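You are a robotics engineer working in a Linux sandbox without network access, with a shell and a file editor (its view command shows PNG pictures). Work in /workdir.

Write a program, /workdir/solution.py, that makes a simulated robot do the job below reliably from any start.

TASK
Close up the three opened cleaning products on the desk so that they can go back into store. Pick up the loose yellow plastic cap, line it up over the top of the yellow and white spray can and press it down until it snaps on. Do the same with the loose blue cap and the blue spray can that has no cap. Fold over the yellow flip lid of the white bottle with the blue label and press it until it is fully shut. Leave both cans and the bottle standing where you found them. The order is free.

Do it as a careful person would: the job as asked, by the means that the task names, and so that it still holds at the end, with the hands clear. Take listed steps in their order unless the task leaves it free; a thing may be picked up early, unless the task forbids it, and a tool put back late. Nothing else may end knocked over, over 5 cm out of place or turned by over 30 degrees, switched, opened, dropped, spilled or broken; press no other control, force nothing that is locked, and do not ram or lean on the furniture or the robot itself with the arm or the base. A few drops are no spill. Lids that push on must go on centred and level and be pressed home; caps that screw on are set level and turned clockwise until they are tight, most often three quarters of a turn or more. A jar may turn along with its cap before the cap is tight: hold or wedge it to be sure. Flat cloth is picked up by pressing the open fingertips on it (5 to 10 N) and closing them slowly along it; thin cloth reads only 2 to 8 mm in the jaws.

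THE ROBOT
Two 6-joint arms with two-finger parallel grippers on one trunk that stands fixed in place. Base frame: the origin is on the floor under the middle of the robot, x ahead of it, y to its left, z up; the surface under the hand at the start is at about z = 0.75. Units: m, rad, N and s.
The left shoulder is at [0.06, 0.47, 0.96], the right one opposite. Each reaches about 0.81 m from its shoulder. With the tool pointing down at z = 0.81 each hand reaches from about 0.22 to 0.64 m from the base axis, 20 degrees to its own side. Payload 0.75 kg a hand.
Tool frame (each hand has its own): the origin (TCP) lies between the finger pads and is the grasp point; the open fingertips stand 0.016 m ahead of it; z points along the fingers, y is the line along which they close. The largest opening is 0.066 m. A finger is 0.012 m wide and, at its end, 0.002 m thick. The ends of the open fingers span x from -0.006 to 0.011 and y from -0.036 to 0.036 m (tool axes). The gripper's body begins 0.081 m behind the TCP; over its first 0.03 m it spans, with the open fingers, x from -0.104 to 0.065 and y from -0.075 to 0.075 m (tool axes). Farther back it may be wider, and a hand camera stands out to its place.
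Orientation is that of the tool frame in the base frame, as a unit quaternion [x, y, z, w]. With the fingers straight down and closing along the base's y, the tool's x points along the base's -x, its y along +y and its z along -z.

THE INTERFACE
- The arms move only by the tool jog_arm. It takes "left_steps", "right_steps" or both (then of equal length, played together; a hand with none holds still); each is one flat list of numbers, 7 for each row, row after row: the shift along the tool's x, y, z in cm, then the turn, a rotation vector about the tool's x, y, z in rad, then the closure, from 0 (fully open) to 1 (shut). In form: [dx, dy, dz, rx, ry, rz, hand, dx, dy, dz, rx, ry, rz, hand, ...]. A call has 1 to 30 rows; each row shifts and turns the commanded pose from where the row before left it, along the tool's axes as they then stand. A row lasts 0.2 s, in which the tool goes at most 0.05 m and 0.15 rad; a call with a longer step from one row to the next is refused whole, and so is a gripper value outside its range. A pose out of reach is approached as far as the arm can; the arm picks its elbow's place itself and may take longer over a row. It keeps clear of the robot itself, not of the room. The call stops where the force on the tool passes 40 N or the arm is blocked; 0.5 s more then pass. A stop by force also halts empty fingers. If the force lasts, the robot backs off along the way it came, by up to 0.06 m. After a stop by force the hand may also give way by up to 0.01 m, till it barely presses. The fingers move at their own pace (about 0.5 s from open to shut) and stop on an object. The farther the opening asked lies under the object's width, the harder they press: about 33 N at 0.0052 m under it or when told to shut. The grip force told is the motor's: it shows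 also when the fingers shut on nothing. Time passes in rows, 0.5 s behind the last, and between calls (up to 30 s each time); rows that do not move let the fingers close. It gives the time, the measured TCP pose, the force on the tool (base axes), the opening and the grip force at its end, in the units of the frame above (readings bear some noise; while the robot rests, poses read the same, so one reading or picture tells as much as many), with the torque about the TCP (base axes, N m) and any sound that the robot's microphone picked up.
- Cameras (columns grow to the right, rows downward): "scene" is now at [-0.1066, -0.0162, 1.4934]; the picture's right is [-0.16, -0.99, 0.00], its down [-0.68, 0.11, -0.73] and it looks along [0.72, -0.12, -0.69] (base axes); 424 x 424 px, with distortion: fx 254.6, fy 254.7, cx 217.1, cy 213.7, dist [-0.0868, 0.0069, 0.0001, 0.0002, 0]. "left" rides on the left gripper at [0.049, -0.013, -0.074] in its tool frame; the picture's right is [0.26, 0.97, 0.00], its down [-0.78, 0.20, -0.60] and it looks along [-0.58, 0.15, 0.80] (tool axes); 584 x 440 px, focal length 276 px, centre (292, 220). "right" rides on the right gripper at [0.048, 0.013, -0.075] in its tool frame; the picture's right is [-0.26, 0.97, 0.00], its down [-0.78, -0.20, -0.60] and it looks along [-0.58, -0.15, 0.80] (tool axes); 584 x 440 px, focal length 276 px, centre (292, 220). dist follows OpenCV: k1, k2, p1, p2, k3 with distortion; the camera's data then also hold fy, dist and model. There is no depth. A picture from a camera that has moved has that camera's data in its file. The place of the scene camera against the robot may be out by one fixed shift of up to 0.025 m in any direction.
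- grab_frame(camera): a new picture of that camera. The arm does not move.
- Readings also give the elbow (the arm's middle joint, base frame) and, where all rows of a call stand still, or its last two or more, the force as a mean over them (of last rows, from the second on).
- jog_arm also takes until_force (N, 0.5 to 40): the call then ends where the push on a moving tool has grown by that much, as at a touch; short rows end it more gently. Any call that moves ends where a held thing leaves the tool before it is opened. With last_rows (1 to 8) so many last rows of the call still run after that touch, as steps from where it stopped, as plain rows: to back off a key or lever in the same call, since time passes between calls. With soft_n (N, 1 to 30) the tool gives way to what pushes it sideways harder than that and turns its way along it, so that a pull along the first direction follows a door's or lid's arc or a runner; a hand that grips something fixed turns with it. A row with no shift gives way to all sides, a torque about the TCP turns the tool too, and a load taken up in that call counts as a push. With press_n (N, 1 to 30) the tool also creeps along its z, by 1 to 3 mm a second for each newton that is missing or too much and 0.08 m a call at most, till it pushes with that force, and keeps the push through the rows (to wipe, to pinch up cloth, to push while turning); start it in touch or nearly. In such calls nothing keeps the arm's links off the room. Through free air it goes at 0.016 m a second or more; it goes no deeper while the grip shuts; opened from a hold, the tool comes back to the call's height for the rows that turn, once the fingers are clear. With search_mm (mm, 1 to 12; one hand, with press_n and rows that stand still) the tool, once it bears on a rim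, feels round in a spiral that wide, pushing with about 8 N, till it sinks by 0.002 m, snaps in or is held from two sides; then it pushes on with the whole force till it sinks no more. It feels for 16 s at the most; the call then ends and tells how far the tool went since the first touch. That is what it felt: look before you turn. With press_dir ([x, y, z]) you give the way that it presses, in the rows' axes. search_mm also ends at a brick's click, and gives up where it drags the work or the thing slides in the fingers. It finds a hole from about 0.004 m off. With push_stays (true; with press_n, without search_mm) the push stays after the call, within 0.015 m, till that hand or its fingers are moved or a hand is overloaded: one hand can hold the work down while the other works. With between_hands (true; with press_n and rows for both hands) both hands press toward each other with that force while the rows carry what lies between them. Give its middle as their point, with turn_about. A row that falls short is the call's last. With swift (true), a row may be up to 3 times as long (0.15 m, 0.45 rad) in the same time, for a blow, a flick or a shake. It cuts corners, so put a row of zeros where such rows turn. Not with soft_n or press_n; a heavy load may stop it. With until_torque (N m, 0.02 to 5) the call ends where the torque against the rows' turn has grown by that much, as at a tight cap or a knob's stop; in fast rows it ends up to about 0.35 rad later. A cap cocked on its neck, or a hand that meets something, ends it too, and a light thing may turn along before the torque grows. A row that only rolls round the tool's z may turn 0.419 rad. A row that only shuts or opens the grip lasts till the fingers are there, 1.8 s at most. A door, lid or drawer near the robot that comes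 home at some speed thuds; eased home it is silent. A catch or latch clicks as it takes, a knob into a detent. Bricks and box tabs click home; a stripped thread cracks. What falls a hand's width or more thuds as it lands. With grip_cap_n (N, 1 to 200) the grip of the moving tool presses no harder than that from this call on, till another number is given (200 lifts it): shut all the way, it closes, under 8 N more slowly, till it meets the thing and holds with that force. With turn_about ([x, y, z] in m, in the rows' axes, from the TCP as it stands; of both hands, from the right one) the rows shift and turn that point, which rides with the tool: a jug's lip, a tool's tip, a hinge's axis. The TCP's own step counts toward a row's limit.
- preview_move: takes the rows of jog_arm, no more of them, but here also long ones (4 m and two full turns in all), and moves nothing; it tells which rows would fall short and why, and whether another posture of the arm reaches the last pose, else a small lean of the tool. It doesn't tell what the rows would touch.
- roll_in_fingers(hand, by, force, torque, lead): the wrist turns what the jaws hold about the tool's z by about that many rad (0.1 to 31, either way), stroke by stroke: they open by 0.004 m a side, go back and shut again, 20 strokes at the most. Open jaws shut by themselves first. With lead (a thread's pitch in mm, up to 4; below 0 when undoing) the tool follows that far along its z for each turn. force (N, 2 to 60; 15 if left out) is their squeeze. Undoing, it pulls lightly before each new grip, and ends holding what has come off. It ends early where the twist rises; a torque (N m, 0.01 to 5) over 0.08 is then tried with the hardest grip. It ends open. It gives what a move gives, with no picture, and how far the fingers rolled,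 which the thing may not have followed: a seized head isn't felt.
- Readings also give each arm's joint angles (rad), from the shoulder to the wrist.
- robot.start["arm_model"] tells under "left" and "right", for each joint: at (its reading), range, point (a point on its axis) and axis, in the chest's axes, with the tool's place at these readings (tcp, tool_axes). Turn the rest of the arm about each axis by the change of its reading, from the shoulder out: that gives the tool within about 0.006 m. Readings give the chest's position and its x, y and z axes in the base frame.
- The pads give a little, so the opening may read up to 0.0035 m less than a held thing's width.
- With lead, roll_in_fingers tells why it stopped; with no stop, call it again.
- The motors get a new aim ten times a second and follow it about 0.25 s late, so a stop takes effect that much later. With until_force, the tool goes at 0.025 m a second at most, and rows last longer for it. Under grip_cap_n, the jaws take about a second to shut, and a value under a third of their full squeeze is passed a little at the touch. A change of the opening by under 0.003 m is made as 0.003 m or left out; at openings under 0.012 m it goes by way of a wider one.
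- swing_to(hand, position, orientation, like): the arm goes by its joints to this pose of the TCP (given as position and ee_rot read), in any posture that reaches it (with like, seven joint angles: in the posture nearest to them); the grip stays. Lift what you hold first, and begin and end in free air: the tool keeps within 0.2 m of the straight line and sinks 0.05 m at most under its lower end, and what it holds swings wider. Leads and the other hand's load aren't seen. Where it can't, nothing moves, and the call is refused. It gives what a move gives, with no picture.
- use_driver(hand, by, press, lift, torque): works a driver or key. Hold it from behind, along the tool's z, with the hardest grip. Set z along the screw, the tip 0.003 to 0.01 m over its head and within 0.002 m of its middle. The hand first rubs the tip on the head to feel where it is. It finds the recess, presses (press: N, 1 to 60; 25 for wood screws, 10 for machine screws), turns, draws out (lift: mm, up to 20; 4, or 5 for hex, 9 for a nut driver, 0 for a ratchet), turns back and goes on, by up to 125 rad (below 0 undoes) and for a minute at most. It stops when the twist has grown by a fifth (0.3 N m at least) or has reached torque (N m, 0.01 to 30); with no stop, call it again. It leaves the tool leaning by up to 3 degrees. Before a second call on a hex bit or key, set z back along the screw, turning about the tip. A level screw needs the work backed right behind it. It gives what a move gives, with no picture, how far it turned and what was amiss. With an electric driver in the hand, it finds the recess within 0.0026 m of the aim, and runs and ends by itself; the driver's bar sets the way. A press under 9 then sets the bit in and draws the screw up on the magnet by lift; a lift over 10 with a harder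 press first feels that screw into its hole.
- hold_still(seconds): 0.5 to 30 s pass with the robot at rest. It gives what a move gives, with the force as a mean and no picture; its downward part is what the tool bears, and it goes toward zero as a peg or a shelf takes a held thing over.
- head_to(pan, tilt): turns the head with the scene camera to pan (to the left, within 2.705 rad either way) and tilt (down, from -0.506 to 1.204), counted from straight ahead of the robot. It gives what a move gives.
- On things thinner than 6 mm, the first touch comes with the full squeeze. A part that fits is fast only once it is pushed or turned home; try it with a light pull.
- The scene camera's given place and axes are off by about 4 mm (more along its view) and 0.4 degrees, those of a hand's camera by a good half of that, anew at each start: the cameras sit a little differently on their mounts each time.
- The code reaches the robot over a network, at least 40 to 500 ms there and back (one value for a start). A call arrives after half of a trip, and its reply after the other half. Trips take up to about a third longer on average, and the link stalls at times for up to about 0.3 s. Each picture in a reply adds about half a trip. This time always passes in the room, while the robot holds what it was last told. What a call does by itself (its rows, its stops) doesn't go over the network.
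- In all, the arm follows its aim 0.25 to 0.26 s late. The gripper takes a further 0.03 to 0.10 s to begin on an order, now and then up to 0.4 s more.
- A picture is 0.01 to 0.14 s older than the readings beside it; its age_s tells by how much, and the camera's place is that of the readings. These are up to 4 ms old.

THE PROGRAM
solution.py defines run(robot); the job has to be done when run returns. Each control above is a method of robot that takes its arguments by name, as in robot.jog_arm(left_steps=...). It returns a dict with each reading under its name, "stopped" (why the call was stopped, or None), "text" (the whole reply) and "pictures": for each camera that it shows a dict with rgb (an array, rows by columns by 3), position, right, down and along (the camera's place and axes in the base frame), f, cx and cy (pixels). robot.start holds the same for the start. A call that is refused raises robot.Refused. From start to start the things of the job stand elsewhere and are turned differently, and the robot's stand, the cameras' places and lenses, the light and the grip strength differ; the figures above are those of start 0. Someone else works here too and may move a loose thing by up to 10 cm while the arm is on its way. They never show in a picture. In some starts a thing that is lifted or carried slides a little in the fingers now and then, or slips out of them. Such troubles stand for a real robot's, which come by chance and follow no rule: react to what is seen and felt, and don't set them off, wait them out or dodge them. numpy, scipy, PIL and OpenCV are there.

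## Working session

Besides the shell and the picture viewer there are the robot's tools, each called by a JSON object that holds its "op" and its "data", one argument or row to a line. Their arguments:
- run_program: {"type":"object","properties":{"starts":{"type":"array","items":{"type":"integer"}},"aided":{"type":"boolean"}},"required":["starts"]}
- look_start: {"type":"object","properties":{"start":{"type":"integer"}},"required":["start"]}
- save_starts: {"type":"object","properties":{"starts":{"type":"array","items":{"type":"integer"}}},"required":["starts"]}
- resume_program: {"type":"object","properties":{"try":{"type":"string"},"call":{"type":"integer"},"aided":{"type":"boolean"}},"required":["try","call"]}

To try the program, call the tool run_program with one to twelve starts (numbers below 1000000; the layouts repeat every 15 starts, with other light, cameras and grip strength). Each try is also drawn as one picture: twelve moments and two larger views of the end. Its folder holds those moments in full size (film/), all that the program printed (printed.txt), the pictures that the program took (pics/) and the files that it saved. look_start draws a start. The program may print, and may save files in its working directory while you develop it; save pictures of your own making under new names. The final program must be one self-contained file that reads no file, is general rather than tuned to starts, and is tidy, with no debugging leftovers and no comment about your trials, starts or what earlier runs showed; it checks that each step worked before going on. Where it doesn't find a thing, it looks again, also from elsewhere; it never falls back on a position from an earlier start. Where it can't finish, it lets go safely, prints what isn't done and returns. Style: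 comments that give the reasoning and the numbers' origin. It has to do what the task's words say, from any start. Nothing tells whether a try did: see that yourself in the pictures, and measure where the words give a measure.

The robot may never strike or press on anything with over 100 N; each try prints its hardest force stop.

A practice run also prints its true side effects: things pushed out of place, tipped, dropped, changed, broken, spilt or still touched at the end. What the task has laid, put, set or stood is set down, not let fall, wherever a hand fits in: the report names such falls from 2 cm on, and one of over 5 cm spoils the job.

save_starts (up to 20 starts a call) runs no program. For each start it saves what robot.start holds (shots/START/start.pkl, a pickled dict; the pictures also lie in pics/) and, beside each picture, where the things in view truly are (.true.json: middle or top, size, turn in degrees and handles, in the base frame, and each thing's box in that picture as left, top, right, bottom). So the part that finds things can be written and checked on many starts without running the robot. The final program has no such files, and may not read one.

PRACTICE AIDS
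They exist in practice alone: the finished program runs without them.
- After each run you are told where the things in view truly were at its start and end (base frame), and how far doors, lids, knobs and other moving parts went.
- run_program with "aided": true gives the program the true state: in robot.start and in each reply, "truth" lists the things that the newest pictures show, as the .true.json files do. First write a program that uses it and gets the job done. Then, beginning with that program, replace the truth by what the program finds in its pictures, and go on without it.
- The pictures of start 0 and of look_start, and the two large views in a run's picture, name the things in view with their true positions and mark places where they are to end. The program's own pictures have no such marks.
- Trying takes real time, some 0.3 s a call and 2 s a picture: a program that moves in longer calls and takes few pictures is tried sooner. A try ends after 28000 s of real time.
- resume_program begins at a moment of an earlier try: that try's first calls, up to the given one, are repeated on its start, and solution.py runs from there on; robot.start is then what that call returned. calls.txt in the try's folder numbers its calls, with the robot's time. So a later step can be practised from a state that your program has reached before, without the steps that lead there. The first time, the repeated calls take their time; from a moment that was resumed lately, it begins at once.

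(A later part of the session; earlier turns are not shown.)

```bash
cd /workdir; cat src/f_job.py
```

```text
# ----------------------------------------------------------------------------------- the job

GRIP_HEIGHT = 0.034   # of the TCP over a cap's rim: the pads hold its upper half
FINGERTIP = np.array([0.010, 0.0, 0.016])   # the lowest corner of the shut, leaning fingers
YAWS = np.radians(np.arange(-180, 180, 15))
LEANS = np.radians(np.arange(10, 55, 5))


def debug(*args): #DEV
    pass #DEV


def yaw_of(pose):
    return np.arctan2(-pose[0, 1], pose[1, 1])


class Job:
    def __init__(self, robot):
        self.robot = robot
        self.world = World(robot.start)
        self.arms = {side: Arm(robot, self.world, side) for side in ("left", "right")}
        self.gauged = set()

    def spot(self, thing):
        return place(self.world.pose(thing))

    # Looking.

    def picture(self, camera):
        return Picture(camera, self.robot.grab_frame(camera=camera)["pictures"][camera])

    def look(self, arm, *wanted):
        """Take a picture with the hand's camera; tells whether it shows all the wanted things."""
        self.check_hold(arm)
        wanted = (*self.held(arm), *wanted)
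        picture = self.picture(arm.side)
        if arm.side not in self.gauged and arm.width > 0.065 and self.world.gauge(picture):
            self.gauged.add(arm.side)
            debug("gauged", arm.side, self.world.belief.mean[self.world.slots[arm.side + " mount"]] * 1000) #DEV
        seen = self.world.observe(picture, wanted)
        debug("look", self, arm, wanted) #DEV
        return all(thing in seen for thing in wanted)

    def park(self, arm):
        """High up beside its own shoulder: clear of the desk, the other arm and the head's view."""
        outward = np.sign(arm.chain.shoulder[1])
        point = arm.chain.shoulder + [0.22, 0.05 * outward, 0.17]
        if length(place(arm.pose) - point) > 0.05:
            lean = np.arccos(-arm.pose[2, 2]) if arm.closure == SHUT else 0.2
            arm.travel(hand_pose(point, 0.2 * outward, lean))

    def take(self, arm):
        """Have the other arm make room."""
        for other in self.arms.values():
            if other is not arm:
                self.park(other)

    def survey(self, *needed):
        """Find the things whose place is not known: with the head first, then with the hands."""
        def missing(things):
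            return [thing for thing in things if not thing.holder]

        def search(camera):
            picture = self.picture(camera)
            self.world.observe(picture)
            for thing in missing(self.world.things):
                self.world.discover(picture, thing)
            debug("survey", self, camera) #DEV

        if not missing(needed):
            return
        for arm in self.arms.values():
            self.park(arm)
        for pan, tilt in ((0, 0.85), (0.4, 1.0), (-0.4, 1.0)):
            self.robot.head_to(pan=pan, tilt=tilt)
            search("scene")
            if not missing(needed):
                return
        raise Snag("cannot find the " + missing(needed)[0].name)

    def inspect(self, arm, things, level, yaw, lean, height=CRUISE):
        """Look at things from a height over the desk, from further sides if need be.  The camera
        is aimed at a level over the foot of the first one."""
        # Lines of sight in the tool frame: between the open fingers, or past a held cap.
        sights = [(-0.2, 0.55, 1), (-0.2, -0.55, 1)] if self.held(arm) else [(-0.45, 0, 1)]
        views = [(yaw + turn, sight) for turn in (0, 0.7, -0.7, 1.4, -1.4) for sight in sights]
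        tries = 0
        for heading, sight in views:
            pose = hand_pose((self.world.desk + height) * Z, heading, lean)
            camera, ray = place(pose @ self.world.mounts[arm.side]), pose[:3, :3] @ sight
            offset = self.spot(things[0]) + level * Z - camera
            pose = arm.drawn_in(shifted(pose, offset - ray * offset[2] / ray[2]))
            if arm.leeway(pose) > 0.05 and place(pose)[0] > 0.1 and tries < 3:
                tries += 1
                arm.travel(pose)
                if self.look(arm, *things):
                    return True
        return False

    def approach(self, arm, thing, level, yaw, lean=0.25):
        if not self.inspect(arm, [thing], level, yaw, lean):
            thing.holder = None
            raise Snag(f"the {thing.name} is not where it was")

    def held(self, arm):
        return [thing for thing in self.world.things if thing.holder == arm.side]

    def check_hold(self, arm):
        for cap in self.held(arm):
            if arm.width < 0.045:
                cap.holder = None
                arm.grip(OPEN)
                raise Snag(f"the {cap.name} slipped from the fingers")

    # Planning.

    def room(self, arm, poses, spared):
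        """Distance from the hand in each pose to the desk, the deck and the things not spared."""
        points = apply(poses, HAND)
        x, z = points[..., 0], points[..., 2]
        gaps = [z - self.world.desk + 0.02, np.maximum(x - DECK_EDGE, z - DECK_TOP)]
        for thing in self.world.things:
            if thing.holder and thing not in spared and thing.holder not in self.arms:
                for centre, radius, top in self.world.columns(thing):
                    gaps.append(np.maximum(length(points[..., :2] - centre) - radius, z - top))
        return np.min(gaps, axis=0).min(axis=-1)

    def cost(self, arm, poses, spared):
        """How awkward each pose is for working in; infinite if it cannot be had from above."""
        rises = (0, 0.06, 0.13, 0.2, 0.28)
        column = np.array([shifted(poses, np.minimum(rise, self.world.desk + CRUISE
                                                     - place(poses)[:, 2:]) * Z) for rise in rises])
        # The lowest 0.06 m are for lining up, so there the way has to be dead straight.
        leeway = np.minimum(arm.leeway(column[:2]).min(axis=0),
                            arm.leeway(arm.drawn_in(column)).min(axis=0) + 0.2)
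        room = self.room(arm, arm.drawn_in(column), spared).min(axis=0)
        roll = abs(arm.joints_for(poses)[:, 5])
        cost = (np.maximum(0.035 - room, 0) / 0.008) ** 2 + (np.maximum(0.5 - leeway, 0) / 0.2) ** 2
        return np.where((room > 0.003) & (leeway > 0.05), cost + 0.1 * roll, np.inf)

    def best_yaw(self, arm, point, lean, spared):
        costs = self.cost(arm, hand_pose(point, YAWS, lean), spared)
        return costs.min(), YAWS[np.argmin(costs)]

    def plan_carry(self, cap, goal, spared):
        """The arm, the hand's lean and its yaws for taking the cap and setting it on the goal."""
        plans = []
        for arm in self.arms.values():
            for lean in LEANS:
                first, take = self.best_yaw(arm, self.spot(cap) + GRIP_HEIGHT * Z, lean, [cap])
                second, give = self.best_yaw(arm, goal + GRIP_HEIGHT * Z, lean, [cap, *spared])
                plans.append((first + second + 3 * abs(lean - 0.26), arm, lean, take, give))
        plan = min(plans, key=lambda plan: plan[0])
        debug("plan", plan) #DEV
        if np.isinf(plan[0]):
            raise Snag(f"no arm can carry the {cap.name} there")
        return plan[1:]

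    # The caps.

    def pick(self, arm, cap, yaw, lean):
        def grasp(rise):
            return hand_pose(self.spot(cap) + (GRIP_HEIGHT + rise) * Z, yaw, lean)

        planned = self.spot(cap)
        self.approach(arm, cap, 0.03, yaw)
        for rise in (0.14, 0.06, 0):
            if length(self.spot(cap) - planned) > 0.03 or np.isinf(self.cost(arm, grasp(0)[None], [cap])):
                raise Snag(f"the {cap.name} is not where the plan had it")
            if rise == 0.14:
                arm.travel(grasp(rise))
            else:
                arm.settle(shifted(grasp(0), (place(arm.pose) - place(grasp(0))) * Z), 0.002)
                arm.slide(grasp(rise), step=0.015)
            if not self.look(arm, cap):
                cap.holder = None
                raise Snag(f"the {cap.name} is out of sight")
        if length(place(grasp(0)) - place(arm.pose)) > 0.012:
            raise Snag(f"the {cap.name} is not between the fingers")
        arm.settle(grasp(0))
        debug("grasp", self, arm, grasp(0)) #DEV
        arm.grip(SHUT)
        self.world.put(cap, arm.side, 0, [0.002] * 3 + [0.03] * 3 + [0],
                       inverse(arm.pose) @ self.world.pose(cap))
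        self.check_hold(arm)
        arm.slide(shifted(arm.pose, 0.04 * Z), step=0.01)

    def carrying(self, arm, cap, point, yaw):
        """The hand's pose that holds the cap level with the middle of its rim at the point."""
        in_hand = inverse(arm.pose) @ self.world.pose(cap)
        # The cap's axis in the tool frame tells by how much to lean and to roll.
        axis = in_hand[:3, 2]
        pose = hand_pose(NIL, yaw, np.arctan2(-axis[0], -axis[2]))
        axis = pose[:3, :3] @ axis
        pose = frame(np.cross(axis, Z)) @ pose
        return shifted(pose, point - place(pose @ in_hand))

    def snap_on(self, arm, cap, can):
        def over(height):
            return self.carrying(arm, cap, self.spot(can) + height * Z, yaw)

        def choose():
            poses = np.array([self.carrying(arm, cap, self.spot(can) + CAP_SEAT * Z, yaw) for yaw in YAWS])
            costs = self.cost(arm, poses, [cap, can])
            if np.isinf(costs.min()):
                raise Snag(f"the {can.name} is out of reach with this grip")
            return YAWS[np.argmin(costs)]

        self.look(arm)
        yaw = choose()
        # The cap hides what lies straight ahead, so the can is first looked at from the side.
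        self.approach(arm, can, 0.12, yaw, np.arccos(-over(0)[2, 2]))
        yaw = choose()
        arm.travel(over(CAN_HEIGHT + 0.025))
        for height in (CAN_HEIGHT + 0.025, CAN_HEIGHT - 0.005, CAP_SEAT + 0.013):
            arm.slide(over(height), step=0.008)
            for _ in range(3):
                arm.settle(over(height))
                if not self.look(arm, can):
                    raise Snag(f"the {cap.name} or its can is out of sight")
                miss = length((self.spot(cap) - self.spot(can))[:2])
                if miss > 0.02:
                    raise Snag(f"the {can.name} is no longer under its cap")
                if miss < 0.002:
                    break
        arm.settle(over(CAP_SEAT + 0.013))
        arm.heard = ""
        snapped = arm.press(over(CAP_SEAT), "snap", 0.02)
        arm.grip(OPEN)
        self.world.put(cap, can, 0, [0.002, 0.002, 0.004, 0.04, 0.04, 0, 0], frame(shift=CAP_SEAT * Z))
        arm.slide(shifted(arm.pose, 0.06 * Z), step=0.012)
        return snapped

    def close_can(self, colour):
        cap, can = self.world.caps[colour], self.world.cans[colour]
        self.survey(cap, can)
        if cap.holder == "desk":
            arm, lean, take, give = self.plan_carry(cap, self.spot(can) + CAP_SEAT * Z, [can])
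            self.take(arm)
            self.approach(arm, can, 0.12, give)
            self.pick(arm, cap, take, lean)
        arm = self.arms[cap.holder]
        snapped = self.snap_on(arm, cap, can)
        seen = self.inspect(arm, [can, cap], 0.15, yaw_of(arm.pose), 0.55, 0.29)
        debug("seat", self, snapped, seen, self.world.belief.mean[cap.slot]) #DEV

    # The flip lid.

    def shut_lid(self):
        world, bottle = self.world, self.world.bottle

        def touch(angle, radius, yaw, lean):
            """The hand with its tip at this angle and distance from the hinge, as the lid turns."""
            tip = apply(world.pose(bottle), [HINGE + radius * (np.sin(angle) * Z - np.cos(angle) * X)])
            return hand_pose(tip[0], yaw, lean) @ frame(shift=-FINGERTIP)

        def opening():
            return world.belief.mean[bottle.slot][6]

        self.survey(bottle)
        plans = []
        for arm in self.arms.values():
            for lean in LEANS:
                poses = touch(opening() + 0.6, 0.052, YAWS, lean)
                costs = (self.cost(arm, poses, [bottle])
                         + self.cost(arm, touch(0.35, 0.028, YAWS, lean), [bottle]))
                # Fingers that slope over the lid would jam on its edge instead of pushing it.
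                slope = poses[:, :3, 2] @ world.pose(bottle)[:3, 0]
                costs += (np.maximum(slope, 0) / 0.05) ** 2 + (slope / 0.2) ** 2 + 3 * abs(lean - 0.26)
                plans.append((costs.min(), arm, lean, YAWS[np.argmin(costs)]))
        cost, arm, lean, yaw = min(plans, key=lambda plan: plan[0])
        debug("plan", (cost, arm, lean, yaw)) #DEV
        if np.isinf(cost):
            raise Snag("no arm can get behind the lid")
        self.take(arm)
        planned = self.spot(bottle)
        self.approach(arm, bottle, 0.2, yaw, lean)
        seen = self.inspect(arm, [bottle], 0.21, yaw, lean, 0.28)
        if not seen or length(self.spot(bottle) - planned) > 0.04:
            raise Snag("the bottle is not where the plan had it")
        behind = touch(opening() + 0.6, 0.052, yaw, lean)
        arm.travel(shifted(behind, 0.035 * Z))
        self.look(arm, bottle)
        behind = touch(opening() + 0.6, 0.052, yaw, lean)
        arm.grip(SHUT)
        arm.settle(shifted(behind, 0.035 * Z), 0.002)
        arm.slide(behind, step=0.012)
        arm.settle(behind, 0.002)
        debug("lid", self, arm) #DEV
        arc = [touch(angle, 0.03, yaw, lean) for angle in np.linspace(max(opening(), 0.7), 0.7, 8)]
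        arm.heard = ""
        arm.slide(*arc, step=0.008)
        arm.settle(touch(0.65, 0.03, yaw, lean), 0.002)
        debug("lid", self, arm) #DEV
        clicked = arm.press(touch(0.35, 0.026, yaw, lean), "click", 0.012)
        arm.slide(shifted(arm.pose, 0.05 * Z), step=0.012)
        arm.grip(OPEN)
        world.belief = world.belief.restarted(bottle.slot.stop - 1, 0, 0.1 if clicked else 0.8)
        seen = self.inspect(arm, [bottle], 0.2, yaw, 0.55, 0.28)
        debug("seat", self, clicked, seen, self.world.belief.mean[bottle.slot]) #DEV


def run(robot):
    job = Job(robot)
    steps = {"the flip lid is not shut": job.shut_lid,
             "the yellow cap is not on": lambda: job.close_can(YELLOW),
             "the blue cap is not on": lambda: job.close_can(BLUE)}
    for failure, step in steps.items():
        for _ in range(4):
            try:
                step()
                break
            except Snag as snag:
                print("Trying again:", snag)
        else:
            print("Not done:", failure)
    for arm in job.arms.values():
        job.park(arm)
```

```bash
cd /workdir; cat src/e_arm.py; cat dev/wrap.py; cat dev/build.sh; cat dev/sm.sh
```

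```text
# ------------------------------------------------------------------------------------ motion

class Snag(Exception):
    """A step did not work out; the job looks at how things stand and tries again."""


def box_points(low, high):
    axes = [np.linspace(a, b, int((b - a) / 0.015) + 2) for a, b in zip(low, high)]
    return np.stack(np.meshgrid(*axes), axis=-1).reshape(-1, 3)


def hand_points():
    """Points that fill the open hand, in the tool frame (its data sheet, and pictures of it)."""
    finger = [box_points((x0, 0.033, z), (x1, y1, z))
              for z, x0, x1, y1 in ((0.016, -0.006, 0.011, 0.036), (-0.005, -0.012, 0.014, 0.046),
                                    (-0.028, -0.022, 0.020, 0.054), (-0.05, -0.033, 0.026, 0.06),
                                    (-0.065, -0.03, 0.026, 0.06))]
    half = np.vstack(finger + [
        box_points((-0.036, 0, -0.102), (0.026, 0.076, -0.078)),    # rail
        box_points((-0.118, 0, -0.142), (-0.036, 0.022, -0.098)),   # block ahead of it
        box_points((0.026, 0, -0.098), (0.065, 0.032, -0.074)),     # camera
        box_points((-0.045, 0.03, -0.24), (0.045, 0.04, -0.11))])   # wrist
    return np.vstack([half, half * [1, -1, 1]])


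HAND = hand_points()
DECK_EDGE, DECK_TOP = 0.18, 0.83   # the robot's own deck overhangs the desk up to here
CRUISE = 0.32    # TCP height over the desk at which a held cap clears 0.26 m tall things
OPEN, SHUT = 0.0, 1.0


class Arm:
    """Moves one arm to poses in the corrected frame."""

    # Friction leaves each joint behind its aim by about this angle, whichever way it last went.
    FRICTION = np.array([0.003, 0.014, 0.008, 0.003, 0.003, 0.003])
    # Smaller errors are left alone.  The wrist's joints stick, then jump by some 0.01 rad.
    PLAY = np.array([0.001, 0.001, 0.001, 0.009, 0.009, 0.012])

    def __init__(self, robot, world, side):
        self.robot, self.world, self.side, self.chain = robot, world, side, world.chains[side]
        self.reply = robot.start
        self.aim = read_pose(robot.start, side)   # rows count from the commanded pose
        self.way = np.zeros(6)
        self.closure = OPEN
        self.heard = ""

    @property
    def pose(self):
        return self.world.tool(self.side, self.world.belief.mean)

    @property
    def offsets(self):
        return self.world.belief.mean[self.world.slots[self.side]]

    @property
    def width(self):
        return self.reply[self.side + "_grip_width"]

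    @property
    def lead(self):
        """By how much the joints' aim lies off them beyond friction: the effect of the load."""
        return (self.chain.joints(self.aim) - self.world.readings[self.side]
                - self.way * self.FRICTION)

    def joints_for(self, pose):
        return self.chain.joints(pose) - self.offsets

    def leeway(self, pose):
        return self.chain.leeway(self.joints_for(pose))

    def drawn_in(self, pose):
        """The pose, shifted level towards the shoulder if it lies out of reach."""
        upper, fore, hand = self.chain.links
        wrist = place(pose) - hand * pose[..., :3, 2] - self.chain.shoulder
        limit = np.sqrt(np.maximum((0.98 * (upper + fore)) ** 2 - wrist[..., 2:] ** 2, 0.01))
        return shifted(pose, wrist * (X + Y) * np.minimum(limit / length(wrist[..., None, :2]) - 1, 0))

    def send(self, aims, **options):
        """Command these poses, a row each (more where the robot's limit of a row asks for it)."""
        rows = []
        for aim in aims:
            step = inverse(self.aim) @ aim
            count = int(max(length(place(step)) / 0.048, length(turn_of(step)) / 0.145)) + 1
            turn = turn_of(step) / count
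            for k in range(count):
                rows.append([*100 * place(step) / count @ frame(k * turn)[:3, :3], *turn, self.closure])
            self.aim = aim
        for first in range(0, len(rows), 30):
            steps = np.ravel(rows[first:first + 30]).tolist()
            self.reply = reply = self.robot.jog_arm(**{self.side + "_steps": steps}, **options)
            self.heard += str(reply.get("heard", ""))
            self.world.readings[self.side] = self.chain.joints(read_pose(reply, self.side))
            trouble = reply["stopped"] or next((key for key in reply if "out of reach" in key), None)
            if trouble:
                self.aim, self.way = read_pose(reply, self.side), np.zeros(6)
                raise Snag(f"the {self.side} arm stopped: {trouble}")

    def follow(self, path, lead=None):
        """Go through these joint angles, each joint aimed ahead by its friction."""
        lead = self.lead if lead is None else lead
        at, aims = self.world.readings[self.side].copy(), []
        for k, q in enumerate(path):
            moves = (abs(q - at) > self.PLAY) | (np.sign(q - at) == self.way)
            self.way[moves], at[moves] = np.sign(q - at)[moves], q[moves]
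            aims.append(self.chain.tool(at + lead + self.way * self.FRICTION))
        self.send(aims)

    def slide(self, *poses, step=0.03):
        """Go along straight lines through the poses."""
        path, start = [], self.pose
        for pose in poses:
            turn, shift = turn_of(pose @ inverse(start)), place(pose) - place(start)
            count = int(max(length(shift) / step, length(turn) / 0.1)) + 1
            for share in np.arange(1, count + 1) / count:
                between = frame(share * turn) @ start
                between[:3, 3] = place(start) + share * shift
                path.append(self.joints_for(self.drawn_in(between)))
            start = pose
        if self.chain.leeway(np.array(path)).min() < -0.1:
            raise Snag(f"the {self.side} arm cannot go that way")
        self.follow(path)

    def overhead(self, pose):
        return shifted(pose, max(self.world.desk + CRUISE - place(pose)[2], 0) * Z)

    def travel(self, pose):
        """Up to cruising height, across by the joints and straight down to the pose."""
        if min(place(self.pose)[2], place(pose)[2]) > self.world.desk + 0.265 and length(
                place(self.pose) - place(pose)) < 0.2 and length(turn_of(pose @ inverse(self.pose))) < 0.7:
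            return self.slide(pose)
        if place(self.pose)[2] < self.world.desk + CRUISE - 0.02:
            self.slide(self.overhead(self.pose))
        start, end = self.world.readings[self.side], self.joints_for(self.drawn_in(self.overhead(pose)))
        count = int(abs(end - start).max() / 0.08) + 1
        # Eased at both ends, so that a held cap is not shaken.
        shares = 0.5 - 0.5 * np.cos(np.pi * np.arange(1, count + 1) / count)
        self.follow(start + shares[:, None] * (end - start))
        if place(pose)[2] < self.world.desk + CRUISE - 0.005:
            self.slide(pose)

    def nudge(self, pose):
        """One small correction.  The first three joints make up for a wrist that is left alone."""
        now = self.world.readings[self.side]
        change = self.joints_for(pose) - now
        change[3:] *= abs(change[3:]) > self.PLAY[3:]
        spots = place(self.chain.tool(now + self.offsets + change + 1e-4 * np.eye(4, 6, -1)))
        change[:3] += np.linalg.solve((spots[1:] - spots[0]).T / 1e-4, place(pose) - spots[0])
        self.follow([now + change])

    def settle(self, pose, tolerance=0.001):
        """Correct until the TCP is within the tolerance across, twice that in height."""
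        for _ in range(6):
            error = place(pose) - place(self.pose)
            if (length(error * [1, 1, 0.5]) < tolerance
                    and length(turn_of(pose @ inverse(self.pose))) < 20 * tolerance):
                return
            self.nudge(pose)

    def grip(self, closure):
        self.closure = closure
        self.send([self.aim] * 3)

    def press(self, target, sound, depth):
        """Push straight down in small steps until the sound is heard, then ease off.  The soft
        joints make 1 to 3 N of each millimetre that the aim lies beyond the hand; the hand would
        drift sideways under that load, so each step also steers back over the target."""
        lead, beyond = self.lead, 0
        try:
            for _ in range(25):
                if sound in self.heard or beyond > depth or place(self.pose)[2] < place(target)[2] - 0.012:
                    break
                self.nudge(shifted(target, (place(self.pose)[2] - 0.003 - place(target)[2]) * Z))
                now = self.world.readings[self.side]
                beyond = place(self.chain.tool(now) - self.chain.tool(now + self.lead - lead))[2]
                debug("press", self, target, beyond) #DEV
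            self.follow([self.world.readings[self.side]], lead)
        except Snag as snag:
            print(snag)
        return sound in self.heard

import sys,pickle,time,traceback,importlib
import numpy as np
np.set_printoptions(linewidth=220,suppress=True,precision=1)
import sol
from sol import *
def rep(reports): return ' | '.join(f"{n} {'OK' if ok else '--'} "+(f"{r['seen']:.2f}/{r['good']:.2f}/{r['all']:.2f}" if r else '') for n,ok,r in reports if r is None or r['seen']>0.05)
class Rec:
    def __init__(s,robot):
        s.robot=robot; s.start=robot.start; s.Refused=robot.Refused; s.calls=[]; s.truth={}; s.t=0; s.shots=[]; s.note(robot.start); s.r=robot.start
    def note(s,r):
        s.t=r.get('time',s.t)
        if r.get('truth'): s.now=r['truth']
    def __getattr__(s,name):
        def f(**kw):
            r=getattr(s.robot,name)(**kw); s.calls.append((name,kw,r)); s.note(r)
            if 'time' in r: s.r=r
            if name=='grab_frame': s.shots.append(dict(cam=kw['camera'],pic=r['pictures'][kw['camera']],truth=r.get('truth'),tag=str(len(s.calls)),r=s.r))
            if r.get('heard') or r.get('stopped'): print('   !!',len(s.calls),r.get('heard'),r.get('stopped'))
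            return r
        return f
def tru(rec):
    return ' '.join(f"{t['name'].split()[-2] if ' ' in t['name'] else 'cap'}{np.array(t['centre'])*1000}"+(f"t{t['tilt']}" if t.get('tilt') else '')+(f"a{t['now']}" if 'now' in t else '') for t in getattr(rec,'now',[]) if 'can' in t['name'] or 'lid' in t['name'] or 'cream' in t['name'])
def hook(rec):
    def keep(w):
        rec.shots[-1]['reports']=[(n,ok,None if r is None else dict(px=r['sight'].pixels[0],borne=r['borne'],shown=r['shown'],gaps=r['gaps'],seen=r['seen'],good=r['good'],all=r['all'])) for n,ok,r in w.reports]
        rec.shots[-1]['belief']=w.belief; rec.shots[-1]['holders']=[(getattr(t.holder,'name',t.holder),t.base) for t in w.things]
    def debug(kind,*a):
        head=f'[{len(rec.calls)} p{len(rec.shots)-1} t{rec.t:.0f}] {kind}'
        if kind=='look':
            job,arm,wanted=a; w=job.world; keep(w); rec.shots[-1]['wanted']=[t.name for t in wanted]
            print(head,arm.side,rep(w.reports)); print('        tcp',place(arm.pose)*1000,'dq',np.degrees(arm.offsets),*[f'{t.name}{job.spot(t)*1000} tilt {np.degrees(np.arccos(w.pose(t)[2,2])):.1f}' for t in wanted if t.holder])
        elif kind=='survey':
            job=a[0]; w=job.world; keep(w); print(head,rep(w.reports)); print('       ',*[f'{t.name}{job.spot(t)*1000}' for t in w.things if t.holder],w.belief.mean[w.bottle.slot][5:]); print('        true',tru(rec))
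        elif kind=='plan': print(head,round(a[0][0],2),a[0][1].side,np.degrees(a[0][2:]))
        elif kind=='press':
            arm,target,beyond=a; print(head,(place(arm.pose)-place(target))*1000,f'beyond {beyond*1000:.1f}',arm.reply[arm.side+'_force'],[x for x in tru(rec).split(']') if 0] or '',[t['now'] for t in getattr(rec,'now',[]) if 'now' in t],[t['tilt'] for t in getattr(rec,'now',[]) if 'tilt' in t])
        elif kind=='grasp': print(head,(place(a[1].pose)-place(a[2]))*1000,np.degrees(turn_of(a[1].pose@inverse(a[2]))),tru(rec))
        elif kind=='lid': print(head,(place(a[1].pose@frame(shift=FINGERTIP))-apply(a[0].world.pose(a[0].world.bottle),[HINGE])[0])*1000,tru(rec))
        elif kind=='seat': print(head,a[1],a[2],a[3][:3]*1000,np.degrees(a[3][3:]),tru(rec))
        else: print(head,*a)
    sol.debug=debug
def run(robot):
    rec=Rec(robot); hook(rec); t0=time.process_time()
    try: sol.run(rec)
    except Exception: traceback.print_exc(file=sys.stdout)
    finally:
        print('END t',rec.t,'calls',len(rec.calls),'pics',len(rec.shots),'cpu',round(time.process_time()-t0))
        pickle.dump(dict(start=rec.start,calls=rec.calls,shots=rec.shots),open('log.pkl','wb'))
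cd /workdir/src && cat [a-z]_*.py > /workdir/dev/sol.py
# short summary of runs: sm.sh 011
for d in /workdir/runs/$1_*; do echo "== $(basename $d)"; grep -E "plan|Trying|Not done|seat|moved|Error|Traceback|END|stopped|!! [0-9]+ None" $d/printed.txt | sed -E 's/\| [a-z]+ (can|cap) (OK|--) [0-9./]+ //g' | cut -c1-${2:-130}; done
```

```bash
cd /workdir; cat src/c_picture.py; cat src/d_world.py
```

```text
# ---------------------------------------------------------------------------------- pictures

def sample(image, pixels):
    pixels = pixels.astype(np.float32)
    return cv2.remap(image, pixels[..., 0], pixels[..., 1], cv2.INTER_LINEAR,
                     borderMode=cv2.BORDER_REPLICATE)


class Picture:
    """One camera picture with its lens and the maps that the fitting needs."""

    WAYS = 12   # edge directions told apart in the search

    def __init__(self, camera, data):
        self.camera = camera
        self.pose = frame(shift=data["position"])
        axes = np.column_stack([data["right"], data["down"], data["along"]])
        self.pose[:3, :3] = Rotation.from_matrix(axes).as_matrix()
        self.focal = np.array([data["f"], data.get("fy", data["f"])])
        self.centre = np.array([data["cx"], data["cy"]]) - 0.5   # pixels count from their middles
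        self.radial = data.get("dist", [0, 0])[:2]
        self.size = np.array(data["rgb"].shape[1::-1])

        # The brighter part of any view is the white desk: it gives exposure and colour cast.
        rgb = data["rgb"].astype(np.float32)
        soft = cv2.GaussianBlur(rgb, (0, 0), 1.5)
        bright = soft.mean(axis=2) >= np.percentile(soft.mean(axis=2), 60)
        red, green, blue = cv2.split(rgb / np.maximum(np.median(soft[bright], axis=0), 1))
        light, yellow = (red + green + blue) / 3, (red + green) / 2 - blue
        self.channels = np.dstack([light, yellow])

        # The robot is black; whatever black reaches in from the border may hide something.
        light, yellow = cv2.split(cv2.GaussianBlur(self.channels, (0, 0), 0.8))
        black = ((light < 0.38) & (abs(yellow) < 0.06)).astype(np.uint8)
        black = cv2.morphologyEx(black, cv2.MORPH_OPEN, np.ones((5, 5), np.uint8))
        black[[0, -1]] = black[:, [0, -1]] = 1
        labels = cv2.connectedComponents(black)[1]
        self.robot = cv2.dilate((labels == labels[0, 0]).astype(np.uint8), np.ones((5, 5))) > 0

        # How yellow or blue each pixel is: 0.7 and more on the plastic, under 0.3 on wood and card.
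        red, green, blue = (cv2.GaussianBlur(plane, (0, 0), 0.8) for plane in (red, green, blue))
        self.tints = {YELLOW: (np.minimum(red, green) - blue) / (light + 0.1),
                      BLUE: (blue - np.maximum(red, green)) / (light + 0.1)}

        # Edge strength (0 to 1) for each colour and each direction in which that colour ends.
        angles = np.arange(self.WAYS) * 2 * np.pi / self.WAYS
        self.edge_maps = np.zeros((3, self.WAYS) + light.shape, np.float32)
        for colour in (PLAIN, YELLOW, BLUE):
            image = light if colour == PLAIN else np.clip(self.tints[colour], 0.03, 0.7)
            slope = [cv2.Sobel(image, cv2.CV_32F, *axis) / 8 for axis in ((1, 0), (0, 1))]
            steepest = np.hypot(*slope)
            for way, angle in enumerate(angles):
                fall = -slope[0] * float(np.cos(angle)) - slope[1] * float(np.sin(angle))
                fall = abs(fall) if colour == PLAIN else fall
                self.edge_maps[colour, way] = np.clip((3 * fall - 2 * steepest) / 0.06, 0, 1)
        self.spread_maps = {}

    def project(self, points):
        """Pixels of points in the camera's frame; what lies behind it lands far outside."""
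        flat = np.clip(points[..., :2] / np.maximum(points[..., 2:], 1e-4), -2, 2)
        r2 = np.minimum((flat ** 2).sum(axis=-1, keepdims=True), 3)
        return flat * (1 + self.radial[0] * r2 + self.radial[1] * r2 ** 2) * self.focal + self.centre

    def lookup(self, pixels):
        """Row and column indices of pixels, held inside the picture."""
        column, row = np.moveaxis(np.clip(np.rint(pixels), 0, self.size - 1).astype(int), -1, 0)
        return row, column

    def silhouette(self, shape, pose):
        """Mask of a solid, grown by 3 px; the pose is a stack of one, in the camera's frame."""
        points = apply(pose, shape.outline(place(inverse(pose)))[0])[0]
        mask = np.zeros(self.robot.shape, np.uint8)
        if (points[:, 2] > 0.01).any():
            hull = cv2.convexHull(np.rint(self.project(points[points[:, 2] > 0.01])).astype(np.int32))
            cv2.polylines(cv2.fillConvexPoly(mask, hull, 1), [hull], True, 1, 6)
        return mask > 0

    def edge_near(self, pixels, normals, colours, spread):
        """Strength of the best edge of the right colour and direction within `spread` pixels."""
        if spread not in self.spread_maps:
            box = np.ones((2 * spread + 1,) * 2, np.uint8)
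            self.spread_maps[spread] = np.array([[cv2.blur(cv2.dilate(one, box), (spread + 1,) * 2)
                                                  for one in maps] for maps in self.edge_maps])
        ways = np.rint(np.arctan2(normals[..., 1], normals[..., 0]) * self.WAYS / (2 * np.pi))
        return self.spread_maps[spread][(colours.astype(int), ways.astype(int), *self.lookup(pixels))]

    def find_edges(self, pixels, normals, colours, reach):
        """The edge nearest to each pixel along its normal: its place and a weight from 0 to 1."""
        steps = np.arange(-reach - 1.5, reach + 1.6, 0.5)
        line = pixels[:, None] + steps[:, None] * normals[:, None]
        sideways = normals[:, None, ::-1] * [1, -1]
        profile = sum(sample(self.channels, line + k * sideways) for k in (-1, 0, 1)) / 3
        slope, steps = (profile[:, 4:] - profile[:, :-4]) / 2, steps[2:-2]
        strength = np.where(colours[:, None] == PLAIN, length(slope),
                            np.maximum(-colours[:, None] * slope[..., 1], 0))
        before, middle, after = strength[:, :-2], strength[:, 1:-1], strength[:, 2:]
        peaks = middle * ((middle >= before) & (middle > after))
        best = np.arange(len(pixels)), np.argmax(peaks * np.exp(-(steps[1:-1] / reach) ** 2 * 1.5), 1)
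        # A parabola through the peak places it between the half-pixel samples.
        bend = np.minimum(before[best] - 2 * middle[best] + after[best], -1e-9)
        offset = steps[1:-1][best[1]] + np.clip((before[best] - after[best]) / bend / 4, -0.25, 0.25)
        # The grain gives slopes of up to 0.01 a pixel.
        return pixels + offset[:, None] * normals, np.clip((peaks[best] - 0.01) / 0.025, 0, 1)


# --------------------------------------------------------------------------------- the world

class Thing:
    """A can or a cap.  Its state is a shift and a turn from `base`, in the frame of `holder`."""

    def __init__(self, name, shape, slot, paint=None):
        self.name, self.shape, self.slot = name, shape, slot
        self.paint = paint      # the colour that fills the whole outline, if one does
        self.holder = None      # "desk", a hand's name or another thing; None while not found
        self.base = frame()

    def parts(self, pose, states):
        """The solids whose outlines are fitted, with their poses."""
        return [(self.shape, pose)]

    def bulk(self, pose, states):
        """The solids that hide what lies behind."""
        return self.parts(pose, states)


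class Bottle(Thing):
    """Told by its yellow collar and lid.  The last number of its state is the lid's angle."""

    def parts(self, pose, states):
        lid = about(Y, states[:, self.slot][:, 6], HINGE) @ frame(shift=-HINGE[0] * X)
        return [(COLLAR, pose), (LID, pose @ lid)]

    def bulk(self, pose, states):
        return self.parts(pose, states) + [(BOTTLE_BODY, pose)]


class Sight:
    """A thing's outline in a picture, for each of a stack of states."""

    def __init__(self, world, picture, thing, states):
        camera, pose = world.camera(picture, states), world.pose(thing, states)
        parts = [(shape, inverse(camera) @ part) for shape, part in thing.parts(pose, states)]
        strokes, covered, inner = [], [], []
        for shape, part in parts:
            ends = [apply(part, end) for end in shape.outline(place(inverse(part)))]
            strokes.append([picture.project(end) for end in ends])
            inner.append(0.7 * strokes[-1][0] + 0.3 * strokes[-1][0].mean(axis=1, keepdims=True))
            # Where the solids of one thing overlap, there is no edge to be seen.
            covered.append(np.zeros(ends[0].shape[:2], bool))
            for other, at in parts:
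                if other is not shape:
                    covered[-1] |= other.in_line(place(inverse(at)), apply(inverse(at), ends[0]))
        first, last = np.concatenate(strokes, axis=2)
        self.colours = np.concatenate([shape.colour for shape, _ in parts])
        self.sides = np.concatenate([shape.side for shape, _ in parts])
        self.lengths = length(last - first) * STROKE + 1e-9
        self.normals = (last - first)[..., ::-1] * [-STROKE, STROKE] / self.lengths[..., None]
        self.pixels = (first + last) / 2 + states[:, None, world.slots["halo"]] * self.normals
        self.covered, self.inner, self.paint = np.hstack(covered), np.hstack(inner), thing.paint
        self.distance = length((place(pose) - place(camera))[:, None, :2])
        # A stroke counts by the length it stands for, but no more than a usual one.
        self.weights = np.minimum(self.lengths / self.lengths.mean(axis=1, keepdims=True), 1)

    def shown(self, picture, screen):
        return ~self.covered & (screen[picture.lookup(self.pixels)] > self.distance)

    def filled(self, picture):
        """For each stroke, how far (0 to 1) the thing's paint shows just inside it."""
        if self.paint is None:
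            return np.ones(self.weights.shape)
        return np.clip(picture.tints[self.paint][picture.lookup(self.inner)] / 0.25 - 0.8, 0, 1)


class Belief:
    """A Gaussian over the state."""

    def __init__(self, mean, covariance):
        self.mean, self.covariance = mean, covariance

    def root(self):
        values, vectors = np.linalg.eigh(self.covariance)
        return vectors * np.sqrt(np.maximum(values, 0))

    def widened(self, slot, sigmas):
        extra = np.zeros(len(self.mean))
        extra[slot] = np.square(sigmas)
        return Belief(self.mean, self.covariance + np.diag(extra))

    def restarted(self, slot, values, sigmas):
        mean, covariance = self.mean.copy(), self.covariance.copy()
        mean[slot] = values
        covariance[slot] = covariance[:, slot] = 0
        return Belief(mean, covariance).widened(slot, sigmas)

    def given(self, slopes, targets):
        """The belief after measuring slopes @ state = targets with unit noise, and its misfit
        (minus twice the log of the evidence)."""
        root = self.root()
        slopes, errors = slopes @ root, targets - slopes @ self.mean
        firmness = np.eye(len(root)) + slopes.T @ slopes
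        step = np.linalg.solve(firmness, slopes.T @ errors)
        misfit = errors @ (errors - slopes @ step) + np.linalg.slogdet(firmness)[1]
        return Belief(self.mean + root @ step, root @ np.linalg.solve(firmness, root.T)), misfit


class World:
    """What is believed about the robot's errors and the things' places, and its upkeep."""

    # One sigma of what is unknown at first, from the robot's data: the hands lie 2 to 6 degrees
    # from their readings, nearly all of it in the wrist; the cameras sit some 4 mm and 0.4 degrees
    # off, the scene camera up to 25 mm more.  Mounts are a turn and a shift in the camera's axes.
    JOINTS = np.radians([1.0, 0.6, 0.6, 2.3, 2.3, 3.0])
    HAND_MOUNT = [0.004] * 3 + [0.002, 0.002, 0.005]
    SCENE_MOUNT = [0.006] * 3 + [0.012] * 3
    SLACK = [0.002] * 3 + [0.0006] * 3   # what changes from picture to picture, such as sag
    HALO = 0.3                           # blur makes all outlines look this much fatter or thinner
    MOVED = [0.05, 0.05, 0, 0, 0, 0.3, 0]   # someone may shift a thing by 0.1 m
    SLID = [0.005] * 3 + [0.15] * 3 + [0]

    def __init__(self, start):
        sigmas, self.slots = [], {}

        def add(name, values):
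            self.slots[name] = slice(len(sigmas), len(sigmas) + len(values))
            sigmas.extend(values)
            return self.slots[name]

        self.chains, self.mounts, self.fingers = {}, {}, {}
        for side in ("left", "right"):
            self.chains[side] = Chain(start["arm_model"][side], np.array(start["chest position"]))
            self.mounts[side] = (inverse(read_pose(start, side))
                                 @ Picture(side, start["pictures"][side]).pose)
            add(side, self.JOINTS)
            add(side + " mount", self.HAND_MOUNT)
        add("scene mount", self.SCENE_MOUNT)
        add("slack", self.SLACK)
        add("halo", [self.HALO])
        add("desk", [0.008])
        slot = add("fingers", [0] * 7)
        for side in self.chains:
            self.fingers[side] = Thing("fingers", Fingertips(), slot)
            self.fingers[side].holder = side
        self.cans, self.caps = {}, {}
        for colour, word in ((YELLOW, "yellow"), (BLUE, "blue")):
            self.cans[colour] = Thing(word + " can", can_shape(colour), add(word + " can", [0] * 7))
            self.caps[colour] = Thing(word + " cap", cap_shape(colour), add(word + " cap", [0] * 7),
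                                      colour)
        self.bottle = Bottle("bottle", BOTTLE_BODY, add("bottle", [0] * 7), YELLOW)
        self.things = [*self.cans.values(), self.bottle, *self.caps.values()]
        self.belief = Belief(np.zeros(len(sigmas)), np.diag(np.square(sigmas)))
        self.readings = {side: chain.joints(read_pose(start, side))
                         for side, chain in self.chains.items()}
        self.random = np.random.default_rng(0)
        self.reports = [] #DEV

    # Poses, for a stack of states.

    def tool(self, side, states):
        return self.chains[side].tool(self.readings[side] + states[..., self.slots[side]])

    def camera(self, picture, states):
        side = picture.camera
        pose = picture.pose if side == "scene" else self.tool(side, states) @ self.mounts[side]
        error = states[:, self.slots[side + " mount"]] + states[:, self.slots["slack"]]
        return pose @ frame(error[:, :3], error[:, 3:])

    def pose(self, thing, states=None):
        states = self.belief.mean if states is None else states
        if isinstance(thing.holder, Thing):
            holder = self.pose(thing.holder, states)
        elif thing.holder in self.chains:
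            holder = self.tool(thing.holder, states)
        else:
            holder = frame(shift=(DESK_HEIGHT + states[..., self.slots["desk"]]) * Z)
        own = states[..., thing.slot]
        return holder @ frame(own[..., 3:6], own[..., :3]) @ thing.base

    @property
    def desk(self):
        return DESK_HEIGHT + self.belief.mean[self.slots["desk"]][0]

    def columns(self, thing):
        """Upright cylinders (middle, radius, top) that together enclose a thing."""
        states = self.belief.mean[None]
        for shape, part in thing.bulk(self.pose(thing, states), states):
            points = apply(part[0], shape.hull)
            middle = points[:, :2].mean(axis=0)
            yield middle, length(points[:, :2] - middle).max(), points[:, 2].max()
        if thing in self.cans.values():
            yield middle, 0.01, self.desk + CAN_HEIGHT

    def put(self, thing, holder, values, sigmas, base=frame()):
        thing.holder, thing.base = holder, base
        self.belief = self.belief.restarted(thing.slot, values, sigmas)

    # Fitting.

    def screen(self, picture, thing, state):
        """For each pixel, the distance from which on it is hidden by the robot or another thing."""
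        screen = np.full(picture.robot.shape, np.inf)
        screen[[0, -1]] = screen[:, [0, -1]] = -1
        if thing.holder == picture.camera:
            return screen
        screen[picture.robot] = -1
        camera = self.camera(picture, state[None])
        for other in self.things:
            if other.holder and other not in (thing, thing.holder):
                pose = self.pose(other, state[None])
                # Nothing can stand within 0.03 m before a thing's middle: that is ruled out too.
                behind = length((place(pose) - place(camera))[0, :2]) - 0.03
                for shape, part in other.bulk(pose, state[None]):
                    mask = picture.silhouette(shape, inverse(camera) @ part)
                    screen[mask] = np.minimum(screen[mask], behind * (other.holder != picture.camera))
        return screen

    def search(self, picture, thing, belief, screen):
        """The state, drawn from the belief and refined, whose outline meets the most edges."""
        root = belief.root()

        def scores(draws, spread):
            sight = Sight(self, picture, thing, belief.mean + draws @ root.T)
            shown = sight.shown(picture, screen)
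            strength = picture.edge_near(sight.pixels, sight.normals * sight.sides[:, None],
                                         sight.colours, spread) * sight.filled(picture)
            weights = sight.weights * np.where(sight.colours == PLAIN, 0.4, 1)
            return (weights * np.where(shown, strength, 0.3)).sum(1) / (weights.sum(1) + 1e-9)

        def noise(count):
            return self.random.normal(size=(count, len(root)))

        trial = Sight(self, picture, thing, belief.mean + noise(40) @ root.T)
        scatter = length(trial.pixels.std(axis=0)).max()
        if scatter < 3:
            return belief.mean
        spread = int(np.clip(np.median(trial.lengths.sum(axis=1)) / 60, 2, 8))
        draws = 1.3 * noise(int(np.clip(6 * (scatter / spread) ** 2, 500, 20000)))
        jitter = np.array([0.5, 2 * spread / scatter, spread / scatter / 2]).clip(0, 0.5)
        for spread in (spread, spread, max(spread // 2, 1), 1, 1):
            merit = np.concatenate([scores(some, spread)
                                    for some in np.array_split(draws, len(draws) // 500)])
            best = draws[np.argsort(-merit)[:30]]
            draws = np.vstack([best] + [np.tile(best, (8, 1)) + size * noise(240) for size in jitter])
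            jitter = jitter * 0.6
        return belief.mean + root @ best[0]

    def lock(self, picture, thing, belief, screen):
        """Fit the outline to the picture's edges.  Gives the linear measurement that they make,
        or None if too little of the outline is borne out."""
        state = self.search(picture, thing, belief, screen)
        nudges = np.vstack([np.zeros(len(state)), 1e-5 * np.eye(len(state))])
        for reach in (6, 4, 3, 2, 2):
            sight = Sight(self, picture, thing, state + nudges)
            pixels, normals = sight.pixels[0], sight.normals[0]
            edges, strength = picture.find_edges(pixels, normals, sight.colours * sight.sides, reach)
            shown = sight.weights[0] * sight.shown(picture, screen)[0]
            gaps = ((edges - sight.pixels) * normals).sum(axis=-1)
            slopes = (gaps[0] - gaps[1:]).T / 1e-5
            # Neighbouring strokes err alike, so each counts as good to 1 px only.
            weights = np.sqrt(shown * strength / (1 + (3 * gaps[0] / reach) ** 2))
            measurement = weights[:, None] * slopes, weights * (gaps[0] + slopes @ state)
            state = belief.given(*measurement)[0].mean
        borne = shown * (abs(gaps[0]) < 1.2) * (strength > 0.3) * sight.filled(picture)[0]
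        tinted = sight.colours != PLAIN
        self.report = dict(sight=sight, borne=borne, shown=shown, edges=edges, gaps=gaps[0], state=state, #DEV
                           seen=shown.sum() / sight.weights[0].sum(), #DEV
                           good=borne[tinted].sum() / (shown[tinted].sum() + 1e-9), #DEV
                           all=borne.sum() / (shown.sum() + 1e-9)) #DEV
        self.reports.append([thing.name, False, self.report]) #DEV
        if (shown.sum() > 0.3 * sight.weights[0].sum() and borne.sum() > 0.62 * shown.sum()
                and borne[tinted].sum() >= max(0.35 * shown[tinted].sum(), 6 * tinted.any())):
            self.reports[-1][1] = True #DEV
            return measurement
        # A further search should not end on this spot again.
        for shape, part in thing.parts(self.pose(thing, state[None]), state[None]):
            screen[picture.silhouette(shape, inverse(self.camera(picture, state[None])) @ part)] = -1
        return None

    def loosened(self, belief, thing):
        """The belief if the thing has been shifted on the desk or has slid in the fingers."""
        return belief.widened(thing.slot, self.MOVED if thing.holder == "desk" else self.SLID)

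    def observe(self, picture, wanted=()):
        """Learn from a picture; gives the things that it shows.  The wanted ones are also looked
        for where they may have got to unnoticed."""
        if picture.camera in self.chains:
            tool = picture.pose @ inverse(self.mounts[picture.camera])
            self.readings[picture.camera] = self.chains[picture.camera].joints(tool)
        prior = self.belief.restarted(self.slots["slack"], 0, self.SLACK)
        prior = prior.restarted(self.slots["halo"], 0, self.HALO)
        belief, seen = prior, {}
        self.reports = [] #DEV
        for thing in [*wanted, *(t for t in self.things if t.holder and t not in wanted)]:
            screen = self.screen(picture, thing, belief.mean)
            guesses = [(belief, screen.copy())]
            guesses += [(self.loosened(belief, thing), screen)] * 2 * (thing in wanted)
            for guess, screen in guesses:
                measurement = self.lock(picture, thing, guess, screen)
                if measurement:
                    seen[thing], belief = measurement, guess.given(*measurement)[0]
                    break
        if seen:
            # A thing counts as moved if that explains the picture far (e to the 5) better.
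            measurement = [np.concatenate(column) for column in zip(*seen.values())]
            while True:
                self.belief, misfit = prior.given(*measurement)
                others = {thing: self.loosened(prior, thing).given(*measurement)[1] for thing in seen}
                moved = min(others, key=others.get)
                if others[moved] > misfit - 10:
                    break
                prior = self.loosened(prior, moved)
                self.reports.append((moved.name + " moved", True, None)) #DEV
        return list(seen)

    def discover(self, picture, thing):
        """Look for a thing anywhere in reach of the arms; tells whether the picture shows it."""
        if picture.camera in self.chains:
            self.observe(picture)
        # The lid may be hinged on any side, and it stands a little past upright.
        turns = [0, 0, 1.5, 0.3] if thing is self.bottle else [0] * 4
        self.put(thing, "desk", [0.4, 0, 0, 0, 0, 0, 1.9], [0.15, 0.3, 0] + turns)
        screen = self.screen(picture, thing, self.belief.mean)
        for _ in range(3):
            measurement = self.lock(picture, thing, self.belief, screen)
            if measurement:
                self.belief = self.belief.given(*measurement)[0]
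                return True
        thing.holder = None
        return False

    def gauge(self, picture):
        """Learn the mount of a hand's camera from the open fingertips; tells whether it could."""
        belief = self.belief.restarted(self.slots["slack"], 0, 0)
        fingers = self.fingers[picture.camera]
        measurement = self.lock(picture, fingers, belief, self.screen(picture, fingers, belief.mean))
        if measurement:
            self.belief = belief.given(*measurement)[0]
        return bool(measurement)


DESK_HEIGHT = 0.75   # as told; the filter refines it


def read_pose(reply, side):
    return frame(Rotation.from_quat(reply[side + "_ee_rot"]).as_rotvec(), reply[side + "_position"])
```

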